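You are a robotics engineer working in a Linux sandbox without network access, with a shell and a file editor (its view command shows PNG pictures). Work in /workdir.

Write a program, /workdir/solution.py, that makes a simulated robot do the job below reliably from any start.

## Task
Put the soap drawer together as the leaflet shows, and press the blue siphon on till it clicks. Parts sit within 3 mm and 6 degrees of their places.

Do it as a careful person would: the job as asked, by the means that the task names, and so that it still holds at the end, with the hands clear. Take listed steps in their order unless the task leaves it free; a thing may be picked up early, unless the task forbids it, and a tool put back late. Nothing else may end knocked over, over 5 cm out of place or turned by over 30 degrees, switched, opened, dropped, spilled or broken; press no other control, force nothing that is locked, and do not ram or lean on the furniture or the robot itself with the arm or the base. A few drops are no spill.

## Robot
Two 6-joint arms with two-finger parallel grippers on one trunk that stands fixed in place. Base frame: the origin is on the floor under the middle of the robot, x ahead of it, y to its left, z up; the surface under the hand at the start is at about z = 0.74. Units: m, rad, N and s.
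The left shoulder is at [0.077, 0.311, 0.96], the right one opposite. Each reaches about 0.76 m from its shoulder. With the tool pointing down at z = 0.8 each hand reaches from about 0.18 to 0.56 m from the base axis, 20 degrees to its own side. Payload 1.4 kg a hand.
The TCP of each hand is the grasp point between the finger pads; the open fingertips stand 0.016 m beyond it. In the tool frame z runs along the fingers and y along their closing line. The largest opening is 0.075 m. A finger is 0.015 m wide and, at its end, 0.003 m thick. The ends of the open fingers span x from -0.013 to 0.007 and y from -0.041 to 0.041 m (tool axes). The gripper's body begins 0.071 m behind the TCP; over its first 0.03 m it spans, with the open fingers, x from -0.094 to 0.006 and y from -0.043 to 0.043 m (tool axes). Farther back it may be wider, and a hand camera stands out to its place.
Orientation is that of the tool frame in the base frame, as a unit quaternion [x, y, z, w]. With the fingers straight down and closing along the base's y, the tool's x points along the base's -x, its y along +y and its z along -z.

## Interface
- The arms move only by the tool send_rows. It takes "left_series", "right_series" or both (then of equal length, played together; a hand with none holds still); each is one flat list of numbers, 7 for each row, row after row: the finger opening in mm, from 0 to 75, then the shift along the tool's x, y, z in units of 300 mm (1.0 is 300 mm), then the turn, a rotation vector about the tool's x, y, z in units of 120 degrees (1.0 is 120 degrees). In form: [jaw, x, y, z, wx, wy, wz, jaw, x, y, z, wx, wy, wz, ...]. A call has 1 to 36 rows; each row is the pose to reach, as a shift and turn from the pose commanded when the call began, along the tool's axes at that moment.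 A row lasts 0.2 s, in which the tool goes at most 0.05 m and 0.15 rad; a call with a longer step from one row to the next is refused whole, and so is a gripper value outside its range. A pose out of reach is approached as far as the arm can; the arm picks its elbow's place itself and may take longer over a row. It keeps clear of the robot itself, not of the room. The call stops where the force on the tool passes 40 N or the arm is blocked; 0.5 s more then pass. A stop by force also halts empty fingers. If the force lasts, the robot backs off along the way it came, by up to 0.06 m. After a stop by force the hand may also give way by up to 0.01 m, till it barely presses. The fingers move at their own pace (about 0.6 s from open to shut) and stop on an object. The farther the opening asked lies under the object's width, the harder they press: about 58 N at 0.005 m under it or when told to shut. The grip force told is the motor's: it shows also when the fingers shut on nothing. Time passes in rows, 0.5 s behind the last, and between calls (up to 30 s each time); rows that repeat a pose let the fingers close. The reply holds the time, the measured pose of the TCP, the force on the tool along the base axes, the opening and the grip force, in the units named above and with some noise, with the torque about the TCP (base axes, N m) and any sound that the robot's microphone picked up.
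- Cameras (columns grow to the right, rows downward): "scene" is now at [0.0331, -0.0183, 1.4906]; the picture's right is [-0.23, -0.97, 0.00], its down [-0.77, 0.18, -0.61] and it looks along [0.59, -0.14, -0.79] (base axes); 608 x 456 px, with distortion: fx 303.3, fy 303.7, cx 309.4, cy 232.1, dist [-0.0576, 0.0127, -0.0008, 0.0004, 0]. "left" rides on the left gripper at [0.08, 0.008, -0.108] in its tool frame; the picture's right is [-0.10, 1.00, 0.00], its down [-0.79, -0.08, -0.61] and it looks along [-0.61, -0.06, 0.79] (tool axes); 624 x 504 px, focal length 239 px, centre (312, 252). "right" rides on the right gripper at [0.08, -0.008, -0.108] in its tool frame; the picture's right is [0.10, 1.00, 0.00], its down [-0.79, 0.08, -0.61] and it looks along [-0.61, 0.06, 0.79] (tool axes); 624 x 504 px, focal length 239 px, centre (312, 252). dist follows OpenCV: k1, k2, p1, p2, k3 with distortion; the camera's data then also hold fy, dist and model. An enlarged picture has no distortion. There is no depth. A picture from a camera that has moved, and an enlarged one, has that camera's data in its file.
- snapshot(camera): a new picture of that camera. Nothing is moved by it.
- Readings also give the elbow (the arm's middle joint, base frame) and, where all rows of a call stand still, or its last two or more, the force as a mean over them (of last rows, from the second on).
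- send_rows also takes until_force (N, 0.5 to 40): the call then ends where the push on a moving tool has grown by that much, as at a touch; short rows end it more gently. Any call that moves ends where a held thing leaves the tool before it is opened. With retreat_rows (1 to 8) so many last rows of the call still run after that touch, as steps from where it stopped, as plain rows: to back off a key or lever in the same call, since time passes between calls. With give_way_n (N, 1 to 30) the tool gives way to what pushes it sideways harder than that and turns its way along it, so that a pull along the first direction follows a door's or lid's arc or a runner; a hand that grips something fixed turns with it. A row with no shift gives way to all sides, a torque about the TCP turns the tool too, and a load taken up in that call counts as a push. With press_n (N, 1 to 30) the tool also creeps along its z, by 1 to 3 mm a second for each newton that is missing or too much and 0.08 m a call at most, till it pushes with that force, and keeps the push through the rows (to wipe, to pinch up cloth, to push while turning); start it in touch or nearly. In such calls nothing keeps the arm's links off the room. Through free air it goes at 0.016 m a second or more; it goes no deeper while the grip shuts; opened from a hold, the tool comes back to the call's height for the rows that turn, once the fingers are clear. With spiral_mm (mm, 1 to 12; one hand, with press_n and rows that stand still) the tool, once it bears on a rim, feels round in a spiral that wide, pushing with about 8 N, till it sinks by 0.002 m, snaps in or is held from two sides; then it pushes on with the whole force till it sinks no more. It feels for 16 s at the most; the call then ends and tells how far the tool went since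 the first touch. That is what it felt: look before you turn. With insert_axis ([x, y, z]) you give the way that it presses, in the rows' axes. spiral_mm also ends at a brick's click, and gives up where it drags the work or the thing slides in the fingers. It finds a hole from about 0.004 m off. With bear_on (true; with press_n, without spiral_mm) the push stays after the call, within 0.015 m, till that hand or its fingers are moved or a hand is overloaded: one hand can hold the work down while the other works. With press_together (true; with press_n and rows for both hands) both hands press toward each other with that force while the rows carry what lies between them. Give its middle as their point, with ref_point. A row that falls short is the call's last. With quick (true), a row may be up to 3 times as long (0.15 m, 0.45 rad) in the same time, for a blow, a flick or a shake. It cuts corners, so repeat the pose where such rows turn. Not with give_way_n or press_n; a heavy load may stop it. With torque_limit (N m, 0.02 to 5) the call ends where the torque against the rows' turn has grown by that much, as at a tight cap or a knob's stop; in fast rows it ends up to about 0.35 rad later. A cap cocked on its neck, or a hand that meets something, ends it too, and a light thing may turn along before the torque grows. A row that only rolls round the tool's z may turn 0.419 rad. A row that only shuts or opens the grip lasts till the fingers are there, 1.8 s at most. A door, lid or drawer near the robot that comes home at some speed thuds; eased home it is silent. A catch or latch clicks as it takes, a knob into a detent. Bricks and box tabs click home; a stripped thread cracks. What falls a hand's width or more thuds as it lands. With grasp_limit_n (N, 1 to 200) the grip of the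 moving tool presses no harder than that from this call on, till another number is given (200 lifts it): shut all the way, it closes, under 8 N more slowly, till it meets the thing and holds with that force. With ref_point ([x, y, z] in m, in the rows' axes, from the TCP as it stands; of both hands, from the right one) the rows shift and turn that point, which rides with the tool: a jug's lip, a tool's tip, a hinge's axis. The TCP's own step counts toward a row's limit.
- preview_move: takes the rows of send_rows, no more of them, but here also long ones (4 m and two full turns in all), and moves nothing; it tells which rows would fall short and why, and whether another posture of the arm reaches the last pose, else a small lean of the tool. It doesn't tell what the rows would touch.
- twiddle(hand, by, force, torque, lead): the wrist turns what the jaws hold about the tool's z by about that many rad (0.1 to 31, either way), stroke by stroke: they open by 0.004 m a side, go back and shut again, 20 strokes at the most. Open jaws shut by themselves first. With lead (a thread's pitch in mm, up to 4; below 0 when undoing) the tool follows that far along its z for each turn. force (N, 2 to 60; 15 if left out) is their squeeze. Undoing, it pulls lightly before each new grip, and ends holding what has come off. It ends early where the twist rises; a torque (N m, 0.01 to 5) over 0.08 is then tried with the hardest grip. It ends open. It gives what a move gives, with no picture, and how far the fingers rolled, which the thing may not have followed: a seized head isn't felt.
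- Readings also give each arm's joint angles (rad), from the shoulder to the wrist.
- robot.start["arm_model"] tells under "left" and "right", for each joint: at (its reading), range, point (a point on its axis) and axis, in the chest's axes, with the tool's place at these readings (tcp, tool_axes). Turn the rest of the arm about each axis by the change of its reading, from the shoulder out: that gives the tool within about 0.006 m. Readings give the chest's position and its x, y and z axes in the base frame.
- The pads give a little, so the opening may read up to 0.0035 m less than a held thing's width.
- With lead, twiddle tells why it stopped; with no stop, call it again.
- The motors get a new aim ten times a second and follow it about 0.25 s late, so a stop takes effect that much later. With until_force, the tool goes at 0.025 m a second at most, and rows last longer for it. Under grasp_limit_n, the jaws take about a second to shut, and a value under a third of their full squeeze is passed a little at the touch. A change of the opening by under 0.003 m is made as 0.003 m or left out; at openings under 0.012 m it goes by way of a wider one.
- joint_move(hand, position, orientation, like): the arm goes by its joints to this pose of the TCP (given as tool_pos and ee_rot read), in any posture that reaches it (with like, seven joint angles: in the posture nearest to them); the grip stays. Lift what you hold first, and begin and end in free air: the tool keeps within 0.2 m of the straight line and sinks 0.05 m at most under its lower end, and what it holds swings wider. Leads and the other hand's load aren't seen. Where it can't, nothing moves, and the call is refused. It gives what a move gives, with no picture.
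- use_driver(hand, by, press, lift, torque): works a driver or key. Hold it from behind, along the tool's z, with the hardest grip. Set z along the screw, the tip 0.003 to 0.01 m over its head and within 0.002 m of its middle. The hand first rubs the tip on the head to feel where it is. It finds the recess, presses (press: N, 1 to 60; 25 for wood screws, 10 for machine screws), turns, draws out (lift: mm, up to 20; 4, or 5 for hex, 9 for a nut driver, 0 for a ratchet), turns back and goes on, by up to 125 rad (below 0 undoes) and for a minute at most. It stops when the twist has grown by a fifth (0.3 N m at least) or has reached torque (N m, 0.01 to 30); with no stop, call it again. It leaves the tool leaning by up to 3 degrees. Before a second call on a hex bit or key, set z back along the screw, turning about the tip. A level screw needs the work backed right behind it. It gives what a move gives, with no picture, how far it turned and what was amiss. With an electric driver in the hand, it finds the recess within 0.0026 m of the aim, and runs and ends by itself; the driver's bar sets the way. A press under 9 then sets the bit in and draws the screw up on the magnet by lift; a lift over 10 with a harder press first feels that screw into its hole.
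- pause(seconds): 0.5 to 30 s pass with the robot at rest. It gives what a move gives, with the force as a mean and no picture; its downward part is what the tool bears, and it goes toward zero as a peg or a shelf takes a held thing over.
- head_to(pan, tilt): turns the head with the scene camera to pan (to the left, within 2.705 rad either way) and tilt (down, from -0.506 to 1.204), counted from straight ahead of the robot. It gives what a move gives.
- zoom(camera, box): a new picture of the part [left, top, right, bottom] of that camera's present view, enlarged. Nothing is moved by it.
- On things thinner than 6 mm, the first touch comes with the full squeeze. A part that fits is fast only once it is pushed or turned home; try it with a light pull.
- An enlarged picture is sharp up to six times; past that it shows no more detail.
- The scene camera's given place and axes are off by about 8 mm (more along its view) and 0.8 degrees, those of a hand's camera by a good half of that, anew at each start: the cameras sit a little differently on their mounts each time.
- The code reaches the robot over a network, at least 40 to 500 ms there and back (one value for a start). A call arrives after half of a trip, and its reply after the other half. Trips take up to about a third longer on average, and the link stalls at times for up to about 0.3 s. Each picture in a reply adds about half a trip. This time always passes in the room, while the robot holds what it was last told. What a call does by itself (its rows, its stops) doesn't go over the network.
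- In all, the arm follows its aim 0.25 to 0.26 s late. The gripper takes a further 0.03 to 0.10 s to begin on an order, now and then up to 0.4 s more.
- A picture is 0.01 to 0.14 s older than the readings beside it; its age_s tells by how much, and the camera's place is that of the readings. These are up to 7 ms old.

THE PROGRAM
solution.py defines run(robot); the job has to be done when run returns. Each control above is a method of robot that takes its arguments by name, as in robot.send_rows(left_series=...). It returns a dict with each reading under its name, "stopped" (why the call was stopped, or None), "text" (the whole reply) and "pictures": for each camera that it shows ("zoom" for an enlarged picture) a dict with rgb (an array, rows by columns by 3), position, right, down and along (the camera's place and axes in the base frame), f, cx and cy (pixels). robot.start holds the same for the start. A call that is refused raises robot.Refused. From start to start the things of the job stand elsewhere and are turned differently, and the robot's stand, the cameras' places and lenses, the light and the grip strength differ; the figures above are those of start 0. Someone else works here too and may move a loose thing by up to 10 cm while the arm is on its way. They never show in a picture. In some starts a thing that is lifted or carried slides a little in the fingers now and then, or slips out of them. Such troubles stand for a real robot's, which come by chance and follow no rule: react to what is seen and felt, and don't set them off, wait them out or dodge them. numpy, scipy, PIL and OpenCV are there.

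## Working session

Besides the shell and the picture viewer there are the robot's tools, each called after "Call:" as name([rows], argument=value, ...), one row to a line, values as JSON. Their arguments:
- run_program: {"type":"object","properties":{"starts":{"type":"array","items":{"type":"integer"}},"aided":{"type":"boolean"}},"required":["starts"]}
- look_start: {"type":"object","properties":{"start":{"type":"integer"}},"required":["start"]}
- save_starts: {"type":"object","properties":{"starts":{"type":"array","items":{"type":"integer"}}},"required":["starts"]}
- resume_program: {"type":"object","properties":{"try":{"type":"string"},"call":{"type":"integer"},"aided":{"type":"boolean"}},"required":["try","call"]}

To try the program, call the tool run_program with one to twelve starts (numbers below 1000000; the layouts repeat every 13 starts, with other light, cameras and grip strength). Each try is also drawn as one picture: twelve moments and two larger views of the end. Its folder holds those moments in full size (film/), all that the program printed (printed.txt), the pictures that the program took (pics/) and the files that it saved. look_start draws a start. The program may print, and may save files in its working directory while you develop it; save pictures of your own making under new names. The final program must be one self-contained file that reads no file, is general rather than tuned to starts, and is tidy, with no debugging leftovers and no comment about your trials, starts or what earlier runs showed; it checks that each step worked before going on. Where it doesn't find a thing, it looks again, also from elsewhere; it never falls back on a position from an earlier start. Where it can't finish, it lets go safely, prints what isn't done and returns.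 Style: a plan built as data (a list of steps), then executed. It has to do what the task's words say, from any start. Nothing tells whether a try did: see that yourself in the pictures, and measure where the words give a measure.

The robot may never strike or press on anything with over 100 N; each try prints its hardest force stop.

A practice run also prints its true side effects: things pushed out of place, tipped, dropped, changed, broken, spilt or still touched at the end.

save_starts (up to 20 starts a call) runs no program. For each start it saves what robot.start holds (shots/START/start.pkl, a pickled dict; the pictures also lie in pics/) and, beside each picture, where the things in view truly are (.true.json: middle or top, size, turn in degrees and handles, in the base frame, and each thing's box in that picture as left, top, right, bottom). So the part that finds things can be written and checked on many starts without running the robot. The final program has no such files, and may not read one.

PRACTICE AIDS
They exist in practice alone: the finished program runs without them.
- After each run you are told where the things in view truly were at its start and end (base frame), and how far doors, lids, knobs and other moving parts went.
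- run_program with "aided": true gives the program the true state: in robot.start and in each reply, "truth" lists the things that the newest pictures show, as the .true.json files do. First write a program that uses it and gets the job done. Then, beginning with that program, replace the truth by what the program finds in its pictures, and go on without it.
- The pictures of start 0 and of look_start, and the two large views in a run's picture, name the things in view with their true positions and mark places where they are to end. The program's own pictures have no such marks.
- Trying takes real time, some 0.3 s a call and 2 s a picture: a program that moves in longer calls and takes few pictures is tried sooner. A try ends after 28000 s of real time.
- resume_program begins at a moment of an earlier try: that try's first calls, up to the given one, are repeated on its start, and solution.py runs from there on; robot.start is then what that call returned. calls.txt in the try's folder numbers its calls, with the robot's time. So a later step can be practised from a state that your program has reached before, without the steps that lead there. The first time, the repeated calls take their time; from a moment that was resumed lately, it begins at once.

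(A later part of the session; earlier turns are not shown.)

```bash
cd /workdir/dev; cat p3*.py p4*.py
```

```text
# ---------------------------------------------------------------- fitting models to pictures

class Frame:
    """A pose in the room, or in its parent's axes, and the shape that stands there."""

    def __init__(self, name, shape=None, local=None, parent=None):
        self.name, self.shape, self.local, self.parent = name, shape, local, parent

    @property
    def T(self):
        return self.local if self.parent is None else self.parent.T @ self.local

    def rides_on(self, other):
        return self is other or (self.parent is not None and self.parent.rides_on(other))

    def attach(self, parent):
        self.local = self.T if parent is None else inv(parent.T) @ self.T
        self.parent = parent


class View:
    """An undistorted picture taken by a camera frame."""

    def __init__(self, picture, camera):
        self.camera, self.rgb = camera, picture["rgb"]
        self.f, self.centre = picture["f"], np.array([picture["cx"], picture["cy"]]) - 0.5
        self.size = np.array(self.rgb.shape[1::-1])
        if "dist" in picture:
            seen = np.array([[self.f, 0, self.centre[0]], [0, picture["fy"], self.centre[1]], [0, 0, 1]])
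            plain = seen.copy()
            plain[1, 1] = self.f
            self.rgb = cv2.undistort(self.rgb, seen, np.array(picture["dist"], float), None, plain)
        self.smooth = cv2.GaussianBlur(self.rgb.astype(np.float32), (0, 0), 0.7)

    def pixels(self, points):
        local = place(inv(self.camera.T), points)
        return self.f * local[..., :2] / np.maximum(local[..., 2:], 0.01) + self.centre

    def rays(self, pixels):
        local = np.concatenate([(pixels - self.centre) / self.f, np.ones_like(pixels[..., :1])], -1)
        return unit(local) @ self.camera.T[:3, :3].T

    def on_level(self, pixels, height):
        """The points at this height that the pixels show."""
        eye, rays = self.camera.T[:3, 3], self.rays(np.asarray(pixels, float))
        return eye + rays * (height - eye[2]) / np.minimum(rays[..., 2:], -0.05)

    def inside(self, pixels, margin=0):
        return ((pixels > margin) & (pixels < self.size - 1 - margin)).all(-1)

    def read(self, pixels):
        grid = pixels.reshape(len(pixels), -1, 2).astype(np.float32)
        values = cv2.remap(self.smooth, grid, None, cv2.INTER_LINEAR, borderMode=cv2.BORDER_REPLICATE)
        return values.reshape(pixels.shape[:-1] + (3,))


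# Differences of hue count for more than differences of brightness, which shadows also make.
HUE_WEIGHT = 2.5 * np.eye(3) - 1.5 * np.full((3, 3), 1 / 3)


def render(view, pixels, bodies):
    """Depth, expected colour and index of the body (-1: the table) at some pixels."""
    eye, rays = view.camera.T[:3, 3], view.rays(pixels)
    depth, which = np.full(len(rays), np.inf), np.full(len(rays), -1)
    colour = np.tile(np.array(WOOD, float), (len(rays), 1))
    for index, body in enumerate(bodies):
        T = body.T
        d, normal, paint = body.shape.cast(place(inv(T), eye), rays @ T[:3, :3])
        nearer = d < depth
        light = 0.66 + 0.34 * (normal[nearer] @ T[2, :3])[:, None]
        depth[nearer], which[nearer], colour[nearer] = d[nearer], index, paint[nearer] * light
    return depth, colour, which


class Probe:
    """The visible edges of one body in one view, and the picture's steps in colour across them."""

    def __init__(self, view, body, bodies, reach, count=320):
        self.view, self.body = view, body
        eye, T = view.camera.T[:3, 3], body.T
        a, b = (place(T, ends) for ends in body.shape.outline(place(inv(T), eye)))
        length = np.minimum(norm(view.pixels(b) - view.pixels(a), axis=1), 1500)
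        total = np.r_[0, np.cumsum(length)]
        marks = np.arange(1, total[-1], max(4, total[-1] / (4 * count)))
        edge = np.searchsorted(total, marks) - 1
        points = a[edge] + (b - a)[edge] * ((marks - total[edge]) / length[edge])[:, None]
        pixels = view.pixels(points)
        along = unit(view.pixels(points + 1e-4 * unit(b - a)[edge]) - pixels)
        keep = view.inside(pixels, 4)
        points, pixels, along = points[keep], pixels[keep], along[keep]
        across = along[:, ::-1] * [-1, 1]

        far = norm(points - eye, axis=1)
        aside = np.maximum(0.5, 0.3 * MM * view.f / far)[:, None]
        (d1, c1, w1), (d2, c2, w2) = (render(view, pixels + s * aside * across, bodies) for s in (-1, 1))
        step = (c2 - c1) @ HUE_WEIGHT / (c1 + c2).mean(1, keepdims=True) * 2
        own, slack = bodies.index(body), 3 * MM if len(body.shape.first) > 1 else 15 * MM
        keep = ((w1 == own) & (abs(d1 - far) < slack)) | ((w2 == own) & (abs(d2 - far) < slack))
        keep &= (np.minimum(d1, d2) > far - slack) & (norm(step, axis=1) > 0.15)
        keep = np.flatnonzero(keep)
        keep = keep[np.linspace(0, len(keep) - 1, min(count, len(keep))).astype(int)]
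        self.points, self.pixels, self.across = points[keep], pixels[keep], across[keep]
        self.noise = np.hypot(0.5, 0.2 * MM * view.f / far[keep])
        self.offsets, self.strength = np.zeros((2, len(keep), 4))
        greys = [np.ptp(c[keep], axis=1) < 0.1 * c[keep, 2] for c in (c1, c2)]
        tinted = [c[keep, 2] > c[keep, 0] for c in (c1, c2)]
        if len(keep):
            self.search(along[keep], step[keep], greys[0] & greys[1] & (tinted[0] | tinted[1]), reach)

    def search(self, along, step, either_way, reach):
        """Finds the four best steps of the expected kind on each point's line across the edge.

        either_way: points at which the glossy grey plate may look lighter or darker than what is beside it.
        """
        ks = np.arange(-reach - 2, reach + 3)
        line = self.pixels[:, None] + ks[:, None] * self.across[:, None]
        colour = sum(self.view.read(line + t * along[:, None]) for t in (-2, 0, 2)) / 3
        level = cv2.blur(colour.mean(2), (5, 1))[:, 1:-1] + 12
        rise = (colour[:, 2:] - colour[:, :-2]) @ HUE_WEIGHT / level[..., None]
        response = dot(rise, unit(step)[:, None])
        response[either_way] = abs(response[either_way])
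        before, at, after = response[:, :-2], response[:, 1:-1], response[:, 2:]
        alike = np.clip(at / (norm(rise[:, 1:-1], axis=2) + 1e-6), 0, 1)
        enough = 0.05 + 0.14 * np.minimum(norm(step, axis=1, keepdims=True), 2)
        strength = at ** 2 / (at ** 2 + enough ** 2) * np.minimum(1, 1.3 * alike)
        strength *= (at > before) & (at >= after) & (at > 0.04) & self.view.inside(line[:, 2:-2], 1)
        offsets = ks[2:-2] + 0.5 * (before - after) / np.minimum(before - 2 * at + after, -1e-6)
        best = np.argsort(-strength, 1)[:, :4]
        self.strength = np.take_along_axis(strength, best, 1)
        self.offsets = np.clip(np.take_along_axis(offsets, best, 1), -reach, reach)

    def slopes(self, frame):
        """How many pixels each point moves across its edge for a nudge of frame."""
        sign = int(self.body.rides_on(frame)) - int(self.view.camera.rides_on(frame))
        camera = self.view.camera.T
        local = place(inv(camera), self.points)
        push = np.c_[self.across, -dot(self.across, local[:, :2]) / local[:, 2]] * self.view.f / local[:, 2:]
        push = sign * push @ camera[:3, :3].T
        return np.c_[push, np.cross(self.points - frame.T[:3, 3], push)]

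    def agreement(self):
        """For each point, from 0 to 1, how well the picture bears it out."""
        close = np.exp(-0.5 * (self.offsets / (2 * self.noise[:, None])) ** 2)
        return (np.minimum(1, 1.5 * self.strength) * close).max(1, initial=0)


def spread(metres, degrees):
    """Standard deviations of a pose: shifts along, then turns about, the three axes."""
    return np.r_[np.broadcast_to(metres, 3), np.broadcast_to(degrees, 3) * DEG]


def fit(sights, bodies, free, reaches=(16, 6, 4), guesses=48):
    """Moves the free frames so that the bodies' edges lie on those in the pictures.

    sights: (view, body) pairs to compare. bodies: all that can hide them.
    free: {frame: spread, in its parent's axes}. Returns {body: (agreement, number of points)}.
    """
    rng = np.random.default_rng(0)
    frames = list(free)
    sigma = np.concatenate([free[frame] for frame in frames])
    begin = [frame.local.copy() for frame in frames]
    for reach in reaches:
        probes = [Probe(view, body, bodies, reach) for view, body in sights]
        columns = []
        for frame in frames:
            axes = np.eye(3) if frame.parent is None else frame.parent.T[:3, :3]
            columns.append(np.vstack([p.slopes(frame) for p in probes]) @ np.kron(np.eye(2), axes))
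        J = np.hstack(columns) * sigma
        offsets, strength, noise = (np.concatenate([getattr(p, key) for p in probes]).astype(np.float32)
                                    for key in ("offsets", "strength", "noise"))
        if len(J) < 10:
            break
        home = np.concatenate([gap(frame.local, T) for frame, T in zip(frames, begin)]) / sigma
        tries = np.zeros((guesses if reach > 8 else 1, len(sigma)))
        tries[1:] = rng.normal(size=tries[1:].shape)
        tries *= np.minimum(1, 0.5 * reach / ((tries @ J.T).std(1) + abs((tries @ J.T).mean(1)) + 1e-6))[:, None]
        for width in np.geomspace(0.3 * reach, 0.7, 9):
            blur = np.hypot(width, noise)
            miss = offsets - (tries @ J.T).astype(np.float32)[..., None]
            pull = strength * np.exp(-0.5 * (miss / blur[:, None]) ** 2)
            mass = pull.sum(2)
            aim = (pull * offsets).sum(2) / (mass + 1e-9)
            weight = mass / (mass + 0.3) / (4 * blur ** 2)
            stiff = (J.T * weight[:, None]) @ J + np.eye(len(sigma))
            tries = np.linalg.solve(stiff, ((weight * aim) @ J + home)[..., None])[..., 0]
        best = tries[np.argmax(pull.max(2).sum(1) - 2 * ((tries - home) ** 2).sum(1))]
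        for frame, delta in zip(frames, (best * sigma).reshape(-1, 6)):
            frame.local = nudged(frame.local, delta)
    marks = {body: [] for _, body in sights}
    for view, body in sights:
        marks[body].extend(Probe(view, body, bodies, 5).agreement())
    return {body: (np.sum(m) / (len(m) + 3), len(m)) for body, m in marks.items()}



# ---------------------------------------------------------------- finding the things

TABLE = 0.74
HALF_TURN = spin(z=np.pi)

# take and hold are tool poses in a thing's axes: where the open hand comes down, and where it is once it has shut.
Grip = namedtuple("Grip", "take hold width opening cost")


def pinches(point, closing, leans, width, cost=0.0, room=20):
    """Grips with the fingertips at a point (mm), leaning from above (or from +x) about the closing line by degrees."""
    grips = []
    for y, lean in itertools.product((closing, -closing), leans):
        z = turn(closing * lean * DEG) @ -(FORWARD if closing[2] else UP)
        T = pose(np.c_[np.cross(y, z), y, z], np.array(point) * MM) @ shift(z=-0.01)
        grips.append(Grip(T, T, width, min(75, width + room), cost))
    return grips


def skimming(grips, floor):
    """Grips for a thing that lies with +x up, moved so that the fingertips just clear a floor (mm)."""
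    def moved(grip):
        corners = hand_shape(round(grip.opening)).corners
        T = shift(x=(floor + 0.2) * MM - place(grip.hold, corners[corners[:, 2] > 0])[:, 0].min()) @ grip.hold
        return grip._replace(take=T, hold=T)

    return [moved(grip) for grip in grips]


def swivelled(grips, up):
    """Grips for far things: the hand comes down askew, and its fingers swivel the thing into line as they shut."""
    askew = []
    for grip, angle in itertools.product(grips, (-54, -45, -25, 25, 45, 54)):
        pivot = place(grip.hold, (0, 0, 0.003))
        take = shift(*pivot) @ spin(*np.array(up) * angle * DEG) @ shift(*-pivot) @ grip.hold
        askew.append(grip._replace(take=take, opening=75, cost=2.5 + abs(angle) / 20))
    return askew


class Thing(Frame):
    """A loose thing: its model, its colour, the ways in which it can rest on the table and be held.

    alike: turns that leave it the same. flip: the half turn that leaves only its outline the same.
    mark: (dark points, points beside them, normal) of a patch that tells the two apart.
    berths: (thing, pose in it) where it may sit. slanted: it lies neither there nor at rest on the table.
    seated: it has been brought home to its place in the drawer.
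    """

    def __init__(self, name, shape, hue, grips=(), rests=(np.eye(4),), alike=(np.eye(4),), flip=None, mark=None):
        super().__init__(name, shape)
        self.hue, self.grips, self.alike, self.flip, self.mark = hue, grips, np.array(alike), flip, mark
        self.rests = [lifted(T, TABLE - place(T, shape.corners)[:, 2].min()) for T in rests]
        self.evidence, self.berths, self.slanted, self.seated, self.dropped_at = 0.0, [], False, False, None

    @property
    def known(self):
        return self.local is not None and getattr(self.parent, "known", True)

    @property
    def middle(self):
        return place(self.T, self.shape.middle)

    @property
    def corners(self):
        return place(self.T, self.shape.corners)

    def settled(self):
        """The pose at rest on the table that is nearest to the present one."""
        turned = self.T @ self.alike
        rest, k = max(itertools.product(self.rests, range(len(turned))), key=lambda r: r[0][2, :3] @ turned[r[1], 2, :3])
        R = turned[k, :3, :3] @ rest[:3, :3].T
        T = spin(z=np.arctan2(R[1, 0] - R[0, 1], R[0, 0] + R[1, 1])) @ rest
        return shift(*(self.middle - place(T, self.shape.middle))[:2]) @ T @ inv(self.alike[k])


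def make_things():
    X, Y = FORWARD, LEFT
    leans = (-50, -40, -30, -20, -10, 0, 10, 20, 30, 40, 50)
    walls = [grip for x, y in itertools.product((-95, -22, 22, 95), (-58.5, 0, 58.5)) for ledge in [x < 0 and y <= 0]
             for grip in pinches((x, y + ledge * (1.5 if y else -1.5), 42), Y, (-45, -25, 0, 25, 45), 3 + 3 * ledge,
                                 3 * np.hypot(x, y) * MM)]
    walls += [grip for y in (-29, 29) for grip in pinches((118.5, y, 42), X, (-45, -25, 0, 25, 45), 3, 0.4)]

    plate = pinches((0, 0, 58), X, leans, 3) + pinches((0, 0, 64), X, (-90, -65, 65, 90), 3, 1.5, 12)
    for z, angles in ((41, (0, 30, 60, 90)), (25, (60, 90, 120)), (9, (90, 120, 150, 180))):
        plate += pinches((0, -18, z), X, angles, 3, 1.5, 12)
    plate += skimming(pinches((0, 0, 61), Y, (45, 50, 70, 90), 23.8, 1.5, 14), -1.5)
    plate += skimming(pinches((0, 0, 30), Y, (50, 70, 90, 110, 130), 54.4, 2, 14), -1.5)
    plate += skimming([grip for y in (-20, 20) for grip in pinches((0, y, 25), UP, (-25, 0, 25), 50.3, 2, 12)], -1.5)

    fin = pinches((-24, 0, 12.5), Y, leans, 6) + pinches((-24, 0, 12.5), X, leans, 30, 1.5, 14)
    fin += [grip for x in (-40, 40) for grip in pinches((x, 0, 2), Y, (-40, 0, 40), 54, 3, 12)]
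    tube = pinches((0, 0, 54), Y, (0, 10, 20), 18, 0, 16) + pinches((-1.7, 0, 50), Y, (-45, -50, -56, -62), 18)
    tube += pinches((-1.7, 0, 34), Y, (-45, -60, -75, -90, -105, -120, -135), 18)
    tube += pinches((0, 0, 59), Y, (0, -30, -60, -90), 18, 2, 8) + pinches((0, 0, 9), Y, (-90, -120, -150, 180), 18, 2, 8)
    tube += swivelled(pinches((-1.7, 0, 34), Y, (-45, -135), 18), X)
    edge = [grip for y, lean in itertools.product((-25, 0, 25), leans)
            for grip in pinches((0, y, 68 + min(3, abs(lean) / 10)), X, [lean], 14, 0.03 * abs(y), 24)]
    edge += swivelled(pinches((0, 0, 71), X, (-64, -55, -45, 45, 55, 64), 14), UP)
    edge += pinches((0, -61, 66), X, (30, 50, 64), 14, 2, 24) + pinches((0, 61, 66), X, (-30, -50, -64), 14, 2, 24)
    edge += skimming([grip for y in (-28.35, 28.35)
                      for grip in pinches((0, y, 37), Y, (40, 45, 52, 70, 90, 110, 130), 14.7, 1.5, 16)], 7)

    ring = barrel(0, 0, [(MM, 0)], 12)
    bore = (2.5 * ring, 7.4 * ring, -UP)
    bar = [box([-7], (-35, -15, 15, 35), z) * MM for z in ((17, 24), (36, 43))] + [-X]
    flat, either_way = [spin(y=np.pi / 2)], [np.eye(4), HALF_TURN]
    things = [Thing("tray", tray_shape(), "white", walls, flip=HALF_TURN),
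              Thing("block", block_shape(), None),
              Thing("gauge", plate_shape(GREEN), "green", plate, flat, either_way),
              Thing("divider", plate_shape(GREY), "grey", plate, flat, either_way),
              Thing("cover", cover_shape(), "blue", fin, flip=HALF_TURN),
              Thing("front", front_shape(), "dark", edge, [np.eye(4), spin(y=-np.pi / 2)], flip=HALF_TURN, mark=bar),
              Thing("siphon", siphon_shape(), "blue", tube, flat + [np.eye(4)],
                    [spin(z=a * DEG) for a in range(0, 360, 15)], lifted(spin(x=np.pi), 0.068), bore)]
    things = {thing.name: thing for thing in things}
    for name, x in (("gauge", -0.03), ("divider", 0.03)):
        things[name].berths.append((things["block"], shift(x, 0, 0.008)))
        things[name].parent, things[name].local = things[name].berths[0]
    return things


def hue_masks(view, tray=None):
    """For each kind of colour, which pixels have it. The table's wood sets the white balance.

    tray: a coarse mask of the tray, inside which only its tint tells the grey plate from shaded white.
    """
    sample = view.smooth[::6, ::6].reshape(-1, 3)
    wood = sample[sample[:, 0] > 1.45 * sample[:, 2] + 5]
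    wood = np.median(wood, 0) if len(wood) else np.array(WOOD)
    logs = np.log((view.smooth + 6) / (wood + 6) * (np.array(WOOD) + 6)).astype(np.float32)
    light = logs.mean(2) - np.log(np.array(WOOD) + 6).mean()
    kinds = np.log(np.array([WOOD, (128, 128, 126), (85, 125, 175), (100, 150, 115)]) + 6).astype(np.float32)
    kinds -= kinds.mean(1, keepdims=True)
    kind = (logs @ kinds.T - 0.5 * dot(kinds, kinds)).argmax(2)
    plain = kind == 1
    grey, dark = plain & (abs(light) < 0.5), plain & (light < 0.1)
    if tray is not None and tray.any():
        tray = cv2.resize(cv2.dilate(tray.astype(np.uint8), np.ones((3, 3))), tuple(view.size)) > 0
        tint = cv2.GaussianBlur(logs[..., 2] - logs[..., :2].mean(2), (0, 0), 2)
        tinted = plain & (tint > np.median(tint[tray]) + 0.05)
        grey, dark = np.where(tray, tinted, grey), np.where(tray, tinted & dark, dark)
    return {"blue": kind == 2, "green": kind == 3, "white": plain & (light > -0.2), "grey": grey, "dark": dark}


def outline_match(view, mask, corners):
    """How well the outlines of many sets of corner points fill the mask and end where it ends."""
    pixels = view.pixels(corners).astype(np.float32)
    ways = barrel(0, 0, [(1, 0)], 12)[:, :2].astype(np.float32)
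    rim = np.take_along_axis(pixels, (pixels @ ways.T).argmax(1)[..., None], 1)
    after = np.roll(rim, -1, 1)
    middle = rim.mean(1, keepdims=True)
    weight = np.tile(norm(after - rim, axis=2), 3)
    outward = np.tile(unit((after - rim)[..., ::-1] * [1, -1]), (1, 3, 1))
    rim = np.hstack([rim + k * (after - rim) for k in (0.17, 0.5, 0.83)])

    def share(spots):
        values = cv2.remap(mask, spots.astype(np.float32), None, cv2.INTER_LINEAR, borderValue=0.5)
        return dot(values, weight) / (weight.sum(1) + 1e-6)

    filled = (share(middle + 0.85 * (rim - middle)) + share(middle + 0.45 * (rim - middle))) / 2
    return filled - share(rim + (2 + 0.06 * norm(rim - middle, axis=2).mean(1)[:, None, None]) * outward)


def guess_poses(view, thing, riders, others, count=2):
    """The poses on the table at which a thing and what rides on it best match the colours in a view."""
    masks, hidden = hue_masks(view), np.zeros(view.rgb.shape[:2], np.uint8)
    for other in others:
        if other.hue:
            cv2.fillConvexPoly(hidden, cv2.convexHull(view.pixels(other.corners).astype(np.int32)), 1)
    parts = []
    for part in [thing] if thing.hue else riders:
        mask = masks[part.hue].astype(np.float32)
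        mask[(hidden > 0) & ((mask < 1) | (part.hue != "green"))] = 0.5
        hull = part.shape.corners[ConvexHull(part.shape.corners).vertices]
        hull = hull[np.unique((hull / 0.004).round(), axis=0, return_index=True)[1]]
        parts.append((cv2.GaussianBlur(mask, (0, 0), 1), hull if part is thing else place(part.local, hull)))
    if not parts:
        return []
    step = max(0.003, np.sort(np.ptp(parts[0][1], axis=0))[1] / 12)
    yaws = np.array([spin(z=a) for a in np.arange(0, 360 if thing.flip is None else 180, 7.5) * DEG])
    poses = []
    for rest in thing.rests:
        middle = place(rest, (parts[0][1].min(0) + parts[0][1].max(0)) / 2)
        spots = np.stack(np.meshgrid(np.arange(0.18, 0.8, step), np.arange(-0.55, 0.55, step), middle[2:]), -1)[:, :, 0]
        spots = spots[cv2.remap(parts[0][0], view.pixels(spots).astype(np.float32), None, cv2.INTER_LINEAR) > 0.55]
        spots = spots[::len(spots) // 1200 + 1]
        turned = np.tile(yaws @ shift(*-middle) @ rest, (len(spots), 1, 1, 1))
        turned[..., :3, 3] += spots[:, None]
        poses.append(turned.reshape(-1, 4, 4))
    poses = np.vstack(poses)
    if not len(poses):
        return []
    score = np.concatenate([np.mean([outline_match(view, mask, place(some, hull)) for mask, hull in parts], 0)
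                            for some in np.array_split(poses, len(poses) // 4000 + 1)])
    best = []
    while len(best) < count and score.max() > max(0.25, 0.6 * best[0][0] if best else 0):
        k = score.argmax()
        best.append((score[k], poses[k]))
        apart = norm(place(poses, thing.shape.middle) - place(poses[k], thing.shape.middle), axis=1)
        score[(apart < 0.3 * thing.shape.radius) & (abs(dot(poses[:, :3, :3].swapaxes(1, 2), poses[k, :3, :3].T)).sum(1) > 2.8)] = 0
    return best


def guess_slanted(views, thing, bodies, count=5):
    """Poses at any slant, near where a thing fell, that best cover the unexplained patches of its colour."""
    rng = np.random.default_rng(0)
    ways = barrel(0, 0, [(1, 0)], 12)[:, :2]
    hull = thing.shape.corners[ConvexHull(thing.shape.corners).vertices]
    hull = hull[np.unique((hull / 0.004).round(), axis=0, return_index=True)[1]]
    skin = thing.shape.dots[rng.choice(len(thing.shape.dots), 40)]
    skin = np.vstack([skin, (skin + thing.shape.middle) / 2])[:60]
    clues, seeds = [], []
    for view in views:
        grid = np.stack(np.meshgrid(*(np.arange(1.5, size, 4) for size in view.size)), -1)
        depth, _, which = (a.reshape(grid.shape[:2] + a.shape[1:]) for a in render(view, grid.reshape(-1, 2), bodies))
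        taken = np.isin(which, [k for k, body in enumerate(bodies) if getattr(body, "hue", thing.hue) == thing.hue])
        patch = hue_masks(view, which == 0)[thing.hue][1::4, 1::4]
        patch &= cv2.dilate(taken.astype(np.uint8), np.ones((3, 3))) == 0
        patch &= norm((view.on_level(grid, TABLE + 0.03) - thing.dropped_at)[..., :2], axis=2) < 0.16
        patch = cv2.morphologyEx(patch.astype(np.uint8), cv2.MORPH_OPEN, np.ones((2, 2))) > 0
        away = cv2.distanceTransform((~patch & ~taken).astype(np.uint8), cv2.DIST_L2, 3) * 4
        scale = view.f / norm(view.camera.T[:3, 3] - thing.dropped_at)
        spots = grid[patch][rng.permutation(patch.sum())[:100]]
        clues.append((view, depth, away / scale, spots @ ways.T, scale, patch.sum() * 16 / scale ** 2))
        seeds += [view.on_level(spots, TABLE + height) for height in (0.01, 0.03, 0.05, 0.07)]
    seeds = np.vstack(seeds)
    if not len(seeds):
        return []

    def merit(poses, blur):
        corners, points, total = place(poses, hull), place(poses, skin), 0
        for view, depth, away, spots, scale, area in clues:
            reach = (view.pixels(corners) @ ways.T).max(1)
            if len(spots):
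                outside = (spots - reach[:, None]).max(2) / scale
                total = total + area * np.clip(1 - outside / blur, 0, 1).mean(1)
            column, row = np.moveaxis(np.clip(view.pixels(points) / 4, 0, np.array(depth.shape[::-1]) - 1).astype(int), -1, 0)
            shown = norm(points - view.camera.T[:3, 3], axis=2) < depth[row, column] + MM
            size = np.prod(np.sort(reach[:, :6] + reach[:, 6:], 1)[:, [0, -1]], 1) / scale ** 2
            total = total - 1.5 * size * (shown * np.minimum(1, away[row, column] / blur)).mean(1)
        return total - 0.2 * np.maximum(0, TABLE - corners[..., 2].min(1))

    def poses_of(turns, middles):
        poses = np.tile(np.eye(4), (len(middles), 1, 1))
        poses[:, :3, :3] = turns.as_matrix()
        poses[:, :3, 3] = middles - turns.apply(thing.shape.middle)
        return poses

    turns = Rotation.random(6000, random_state=0)
    middles = seeds[rng.choice(len(seeds), 6000)] + rng.normal(0, 0.008, (6000, 3))
    best = np.argsort(-merit(poses_of(turns, middles), 0.01))[:40]
    for size in np.geomspace(1, 0.08, 22):
        family = np.repeat(best, 30)
        jitter = rng.normal(0, size, (len(family), 6)) * spread(0.006, 14) * (np.arange(len(family)) % 30 > 0)[:, None]
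        turns, middles = Rotation.from_rotvec(jitter[:, 3:]) * turns[family], middles[family] + jitter[:, :3]
        merits = merit(poses_of(turns, middles), 0.0015 + 0.008 * size)
        best = merits.reshape(-1, 30).argmax(1) + np.arange(0, len(family), 30)
    guesses = []
    for T in poses_of(turns, middles)[best[np.argsort(-merits[best])]]:
        if all(norm(place(T, hull)[:, None] - place(other, hull), axis=2).min(1).max() > 0.006 for other in guesses):
            guesses.append(T)
    return guesses[:count]


def mark_evidence(view, thing, bodies):
    """Above zero where the view shows that the thing is the right way round, below where it is flipped."""
    dark, beside, normal = thing.mark
    total = 0.0
    for sign, T in ((1, thing.T), (-1, thing.T @ thing.flip)):
        points = place(T, np.vstack([dark, beside]))
        sight = view.camera.T[:3, 3] - points
        pixels, facing = view.pixels(points), unit(sight[0]) @ T[:3, :3] @ normal
        clear = render(view, pixels, bodies)[0] > norm(sight, axis=1) - 0.04
        if facing > 0.3 and view.inside(pixels, 2).all() and clear.all():
            light = view.read(pixels).mean(1) + 4
            contrast = np.log(np.median(light[len(dark):]) / np.median(light[:len(dark)]))
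            total += sign * (facing - 0.3) / 0.6 * np.clip((contrast - 0.2) / 0.15, -1, 1)
    return total
```

```bash
cd /workdir/dev; cat p5*.py
```

```text
# ---------------------------------------------------------------- the arms

SHOULDER = np.array([0.06, -0.3, 0.96])
UPPER_ARM, FOREARM, ELBOW_BEND, WRIST_LINK = 0.264, 0.2522, 0.2402, 0.074
WRIST_TO_TCP = np.array([0.0443, 0, 0.166])
LOWEST = np.array([-2.4, -1.4, 0.3, -1.55, 0.05, -2.04])
HIGHEST = np.array([2.4, 2.0, 3.0, 1.55, 3.09, 2.04])
JOINT_MARGIN = np.array([0.1, 0.1, 0.32, 0.09, 0.1, 0.09])


def joints_for(T):
    """The right arm's joint angles for one or many tool poses. Out of reach, the elbow is below its range."""
    x, z = T[..., :3, 0], T[..., :3, 2]
    wrist = T[..., :3, 3] - T[..., :3, :3] @ WRIST_TO_TCP - SHOULDER
    swing = np.arctan2(wrist[..., 1], wrist[..., 0])
    out = np.stack([np.cos(swing), np.sin(swing), 0 * swing], -1)
    pitch = np.arctan2(dot(z, out), z[..., 2]) % (2 * np.pi)
    yaw = np.arccos(np.clip(dot(z, np.cross(UP, out)), -1, 1))
    a = dot(wrist, out) - 0.02 - WRIST_LINK * np.sin(pitch)
    b = wrist[..., 2] - WRIST_LINK * np.cos(pitch)
    bend = np.arccos(np.clip((a * a + b * b - UPPER_ARM ** 2 - FOREARM ** 2) / (2 * UPPER_ARM * FOREARM), -1, 1))
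    lift = np.arctan2(a, b) - np.arctan2(FOREARM * np.sin(bend), UPPER_ARM + FOREARM * np.cos(bend))
    level = out * np.cos(pitch)[..., None] - UP * np.sin(pitch)[..., None]
    roll = np.arctan2(dot(np.cross(level, x), z), dot(level, x))
    return np.stack([swing, lift, bend + ELBOW_BEND, pitch - lift - bend - ELBOW_BEND, yaw, roll], -1)


def chain(q):
    """The right arm's tool pose, and its shoulder, elbow and two wrist points, at some joint angles."""
    swing, pitch = turn(q[0] * UP), q[1:4].sum()
    points = [SHOULDER + swing @ [0.02, 0, 0]]
    for length, angle in ((UPPER_ARM, q[1]), (FOREARM, q[1] + q[2] - ELBOW_BEND), (WRIST_LINK, pitch)):
        points.append(points[-1] + length * swing @ [np.sin(angle), 0, np.cos(angle)])
    axes = swing @ Rotation.from_euler("YXZ", [pitch, q[4] - np.pi / 2, q[5]]).as_matrix()
    return pose(axes, points[-1] + axes @ WRIST_TO_TCP), np.array(points)


def between(start, end, metres=0.025, radians=0.11):
    """Poses on the straight way from start (left out) to end."""
    way = gap(start, end)
    count = int(max(norm(way[:3]) / metres, norm(way[3:]) / radians)) + 1
    return [nudged(start, way * k / count) for k in range(1, count + 1)]


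def camera_pose(picture):
    axes = np.c_[picture["right"], picture["down"], picture["along"]]
    return pose(Rotation.from_matrix(axes).as_matrix(), picture["position"])


class Arm:
    """One arm and its camera. Poses are true ones: what the camera fits have shown corrects the readings."""

    def __init__(self, robot, side):
        self.robot, self.side, self.reply = robot, side, robot.start
        self.mirror = np.diag([1, -1 if side == "left" else 1, 1, 1.0])
        self.command, self.home, self.jaw = self.reading, self.reading, 75.0
        self.errors, self.residual, self.sightings = np.zeros(9), np.zeros(6), []
        self.tool = Frame(side + " hand", hand_shape(75), self.reading)
        mount = inv(self.reading) @ camera_pose(robot.start["pictures"][side])
        self.camera = Frame(side + " camera", None, mount, self.tool)
        self.lens = {key: robot.start["pictures"][side][key] for key in ("f", "cx", "cy", "rgb")}
        self.located, self.heard_click = False, False

    @property
    def reading(self):
        axes = Rotation.from_quat(self.reply[self.side + "_ee_rot"]).as_matrix()
        return pose(axes, self.reply[self.side + "_tool_pos"])

    @property
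    def opening(self):
        return self.reply[self.side + "_opening"] / MM

    @property
    def angles(self):
        return joints_for(self.mirror @ self.reading @ self.mirror)

    def solve(self, T):
        """The joint readings at which the tool truly has these poses."""
        return joints_for(shift(*-self.errors[6:]) @ self.mirror @ T @ self.mirror) - self.errors[:6]

    def pose_at(self, q, errors=None):
        errors = self.errors if errors is None else errors
        return self.mirror @ shift(*errors[6:]) @ chain(q + errors[:6])[0] @ self.mirror

    def bones(self, q):
        """Points along the links, the hand and the camera."""
        T, joints = chain(q)
        links = [np.linspace(a, b, 4) for a, b in zip(joints, joints[1:])]
        return place(self.mirror, np.vstack(links + [place(T, [(0, 0, 0), (-0.04, 0, -0.08), (0.07, 0, -0.11)])]))

    def strain(self, T):
        """How near the joints come to their limits at these poses; infinite out of safe reach."""
        q = self.solve(T)
        room = np.minimum(q - LOWEST, HIGHEST - q) - JOINT_MARGIN
        return np.where(room.min(-1) > 0, (np.maximum(0, 1 - room / 0.35) ** 2).sum(-1), np.inf)

    def learn(self):
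        """Notes that the tool's present pose is borne out by its camera."""
        self.sightings = [s for s in self.sightings if norm(s[0] - self.angles) > 0.25] + [(self.angles, self.tool.local)]
        self.calibrate()
        self.located = True

    def best_errors(self, change=np.eye(4)):
        """The joint offsets and shoulder shift that best explain all sightings (moved by change), and the misfits."""
        sigma, noise = np.r_[np.full(6, 2 * DEG), 0.006, 0.006, 0.006], spread(0.002, 0.4)
        rows, misses = [np.eye(9)], [-self.errors / sigma]
        for q, seen in self.sightings:
            now = self.pose_at(q)
            slopes = [gap(now, self.pose_at(q, self.errors + 0.01 * step)) / 0.01 for step in np.diag(sigma)]
            rows.append(np.transpose(slopes) / noise[:, None])
            misses.append(gap(now, change @ seen) / noise)
        rows, misses = np.vstack(rows), np.concatenate(misses)
        step = np.linalg.lstsq(rows, misses, rcond=None)[0]
        return self.errors + sigma * step, misses - rows @ step

    def calibrate(self):
        self.errors = self.best_errors()[0]
        self.residual = gap(self.pose_at(self.angles), self.tool.local)

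    def send(self, commands, jaws, touching=False, **options):
        """Runs through commanded poses. Returns why the arm stopped, or None."""
        for first in range(0, len(commands), 24):
            rows = []
            for T, jaw in zip(commands[first:first + 24], jaws[first:]):
                step = inv(self.command) @ T
                rows += [jaw, *step[:3, 3] / 0.3, *turn_of(step[:3, :3]) / (120 * DEG)]
            self.reply = self.robot.send_rows(**{self.side + "_series": [float(v) for v in rows]}, **options)
            self.command, self.jaw = T, jaw
            self.heard_click |= bool(re.search(r"heard:.*(snap|click)", self.reply["text"]))
            if self.reply["stopped"]:
                self.command = self.reading
                break
        if not touching:
            self.command = nudged(self.command, 0.5 * gap(self.command, self.reading))
        self.tool.local = nudged(self.pose_at(self.angles), self.residual)
        self.tool.shape = hand_shape(round(self.opening))
        if "left the tool" in (self.reply["stopped"] or ""):
            raise Trouble(f"it slipped out of the {self.side} hand")
        return self.reply["stopped"]

    def move(self, *goals, jaw=None, pace=0.025, **options):
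        """Takes the tool along straight lines through the goals, while the opening changes evenly to jaw."""
        commands = [self.command]
        for goal in goals:
            q = self.solve(nudged(goal, -self.residual))
            if ((q < LOWEST) | (q > HIGHEST)).any():
                raise Trouble(f"the {self.side} arm cannot reach")
            commands += between(commands[-1], self.mirror @ chain(q)[0] @ self.mirror, pace)
        jaws = np.linspace(self.jaw, self.jaw if jaw is None else jaw, len(commands))
        return self.send(commands[1:] + commands[-1:], [*jaws[1:], jaws[-1]], **options)

    def settle(self, goal):
        """Comes down on a pose with every joint turning the same way as last time, so that friction repeats itself."""
        def aside(height, share):
            return self.pose_at(self.solve(lifted(goal, height)) + share * np.array([0.01, 0, 0, 0, 0.02, 0.02]))

        return self.move(aside(0.01, 1), aside(0.01, 1), aside(0.005, 0.3), lifted(goal, 0.002), goal)

    def rise(self, height, back=0.0):
        """Draws the hand back along its fingers and lifts it straight up, as far as the joints allow."""
        start = self.tool.T @ shift(z=-back)
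        ways = np.array([start] + [lifted(start, height * share) for share in (0.25, 0.5, 0.75, 1)])
        q = self.solve(ways)
        ways = ways[((q > LOWEST + 0.03) & (q < HIGHEST - 0.03)).all(1)]
        if len(ways) and self.move(*ways[[0, -1] if back else [-1]], pace=0.015):
            raise Trouble(f"the {self.side} hand is caught")

    def swing(self, path, jaw=None):
        """Takes the arm through a row of joint angles."""
        commands = [self.command]
        for q in path:
            commands += between(commands[-1], self.mirror @ chain(q)[0] @ self.mirror, 0.04, 0.13)
        self.residual, self.located = np.zeros(6), False
        if self.send(commands[1:] + commands[-1:], [self.jaw if jaw is None else jaw] * len(commands)):
            raise Trouble(f"the {self.side} arm met something on its way")

    def grip(self, jaw):
        self.send([self.command] * 2, [min(75, jaw)] * 2, touching=True)

    def zoom(self, left, top, right, bottom):
        box = [float(v) for v in (left, top, right, bottom)]
        return self.robot.zoom(camera=self.side, box=box)["pictures"]["zoom"]

    def snapshot(self):
        return View(self.robot.snapshot(camera=self.side)["pictures"][self.side], self.camera)

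    def panorama(self):
        """The half of the picture that the fingers leave free, at twice the size."""
        height, width = self.lens["rgb"].shape[:2]
        tiles = [self.zoom(left, 0, left + width / 2, height / 2) for left in (0, width / 2)]
        first, second = (tile["rgb"].astype(float) for tile in tiles)
        second *= np.median((first[:, -3:] + 1) / (second[:, :3] + 1), axis=(0, 1))
        return View(dict(tiles[0], rgb=np.hstack([first, second]).clip(0, 255).astype(np.uint8)), self.camera)

    def close_up(self, points):
        """An enlarged view of the points, or None if most of them are out of sight."""
        whole = View(self.lens, self.camera)
        pixels = whole.pixels(points)
        if whole.inside(pixels).mean() < 0.6:
            return None
        low, high = pixels.min(0).clip(0), np.minimum(pixels.max(0), whole.size)
        half = whole.size / 2 * np.clip(((high - low + 16) / whole.size).max(), 1 / 6, 1)
        middle = np.clip((low + high) / 2, half, whole.size - half)
        return View(self.zoom(*(middle - half), *(middle + half)), self.camera)

    def find_own_fingers(self):
        """Corrects the camera's place on the hand from the outlines of the fingertips."""
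        sights = []
        for jaw in (40, 75):
            self.grip(jaw)
            fingers = Frame("fingers", hand_shape(self.opening, True), np.eye(4), self.tool)
            sights.append((View(self.zoom(222, 180, 402, 325), self.camera), fingers))
        told = self.camera.local
        for reaches in ((40, 12, 6), (6, 4)):
            for view, fingers in sights:
                looseness = spread(0.003, 0.05) if len(reaches) > 2 else spread(0.001, 0.1)
                agreement = fit([(view, fingers)], [fingers], {self.camera: looseness}, reaches)[fingers][0]
        if agreement < 0.4:
            self.camera.local = told
        return agreement >= 0.4
```

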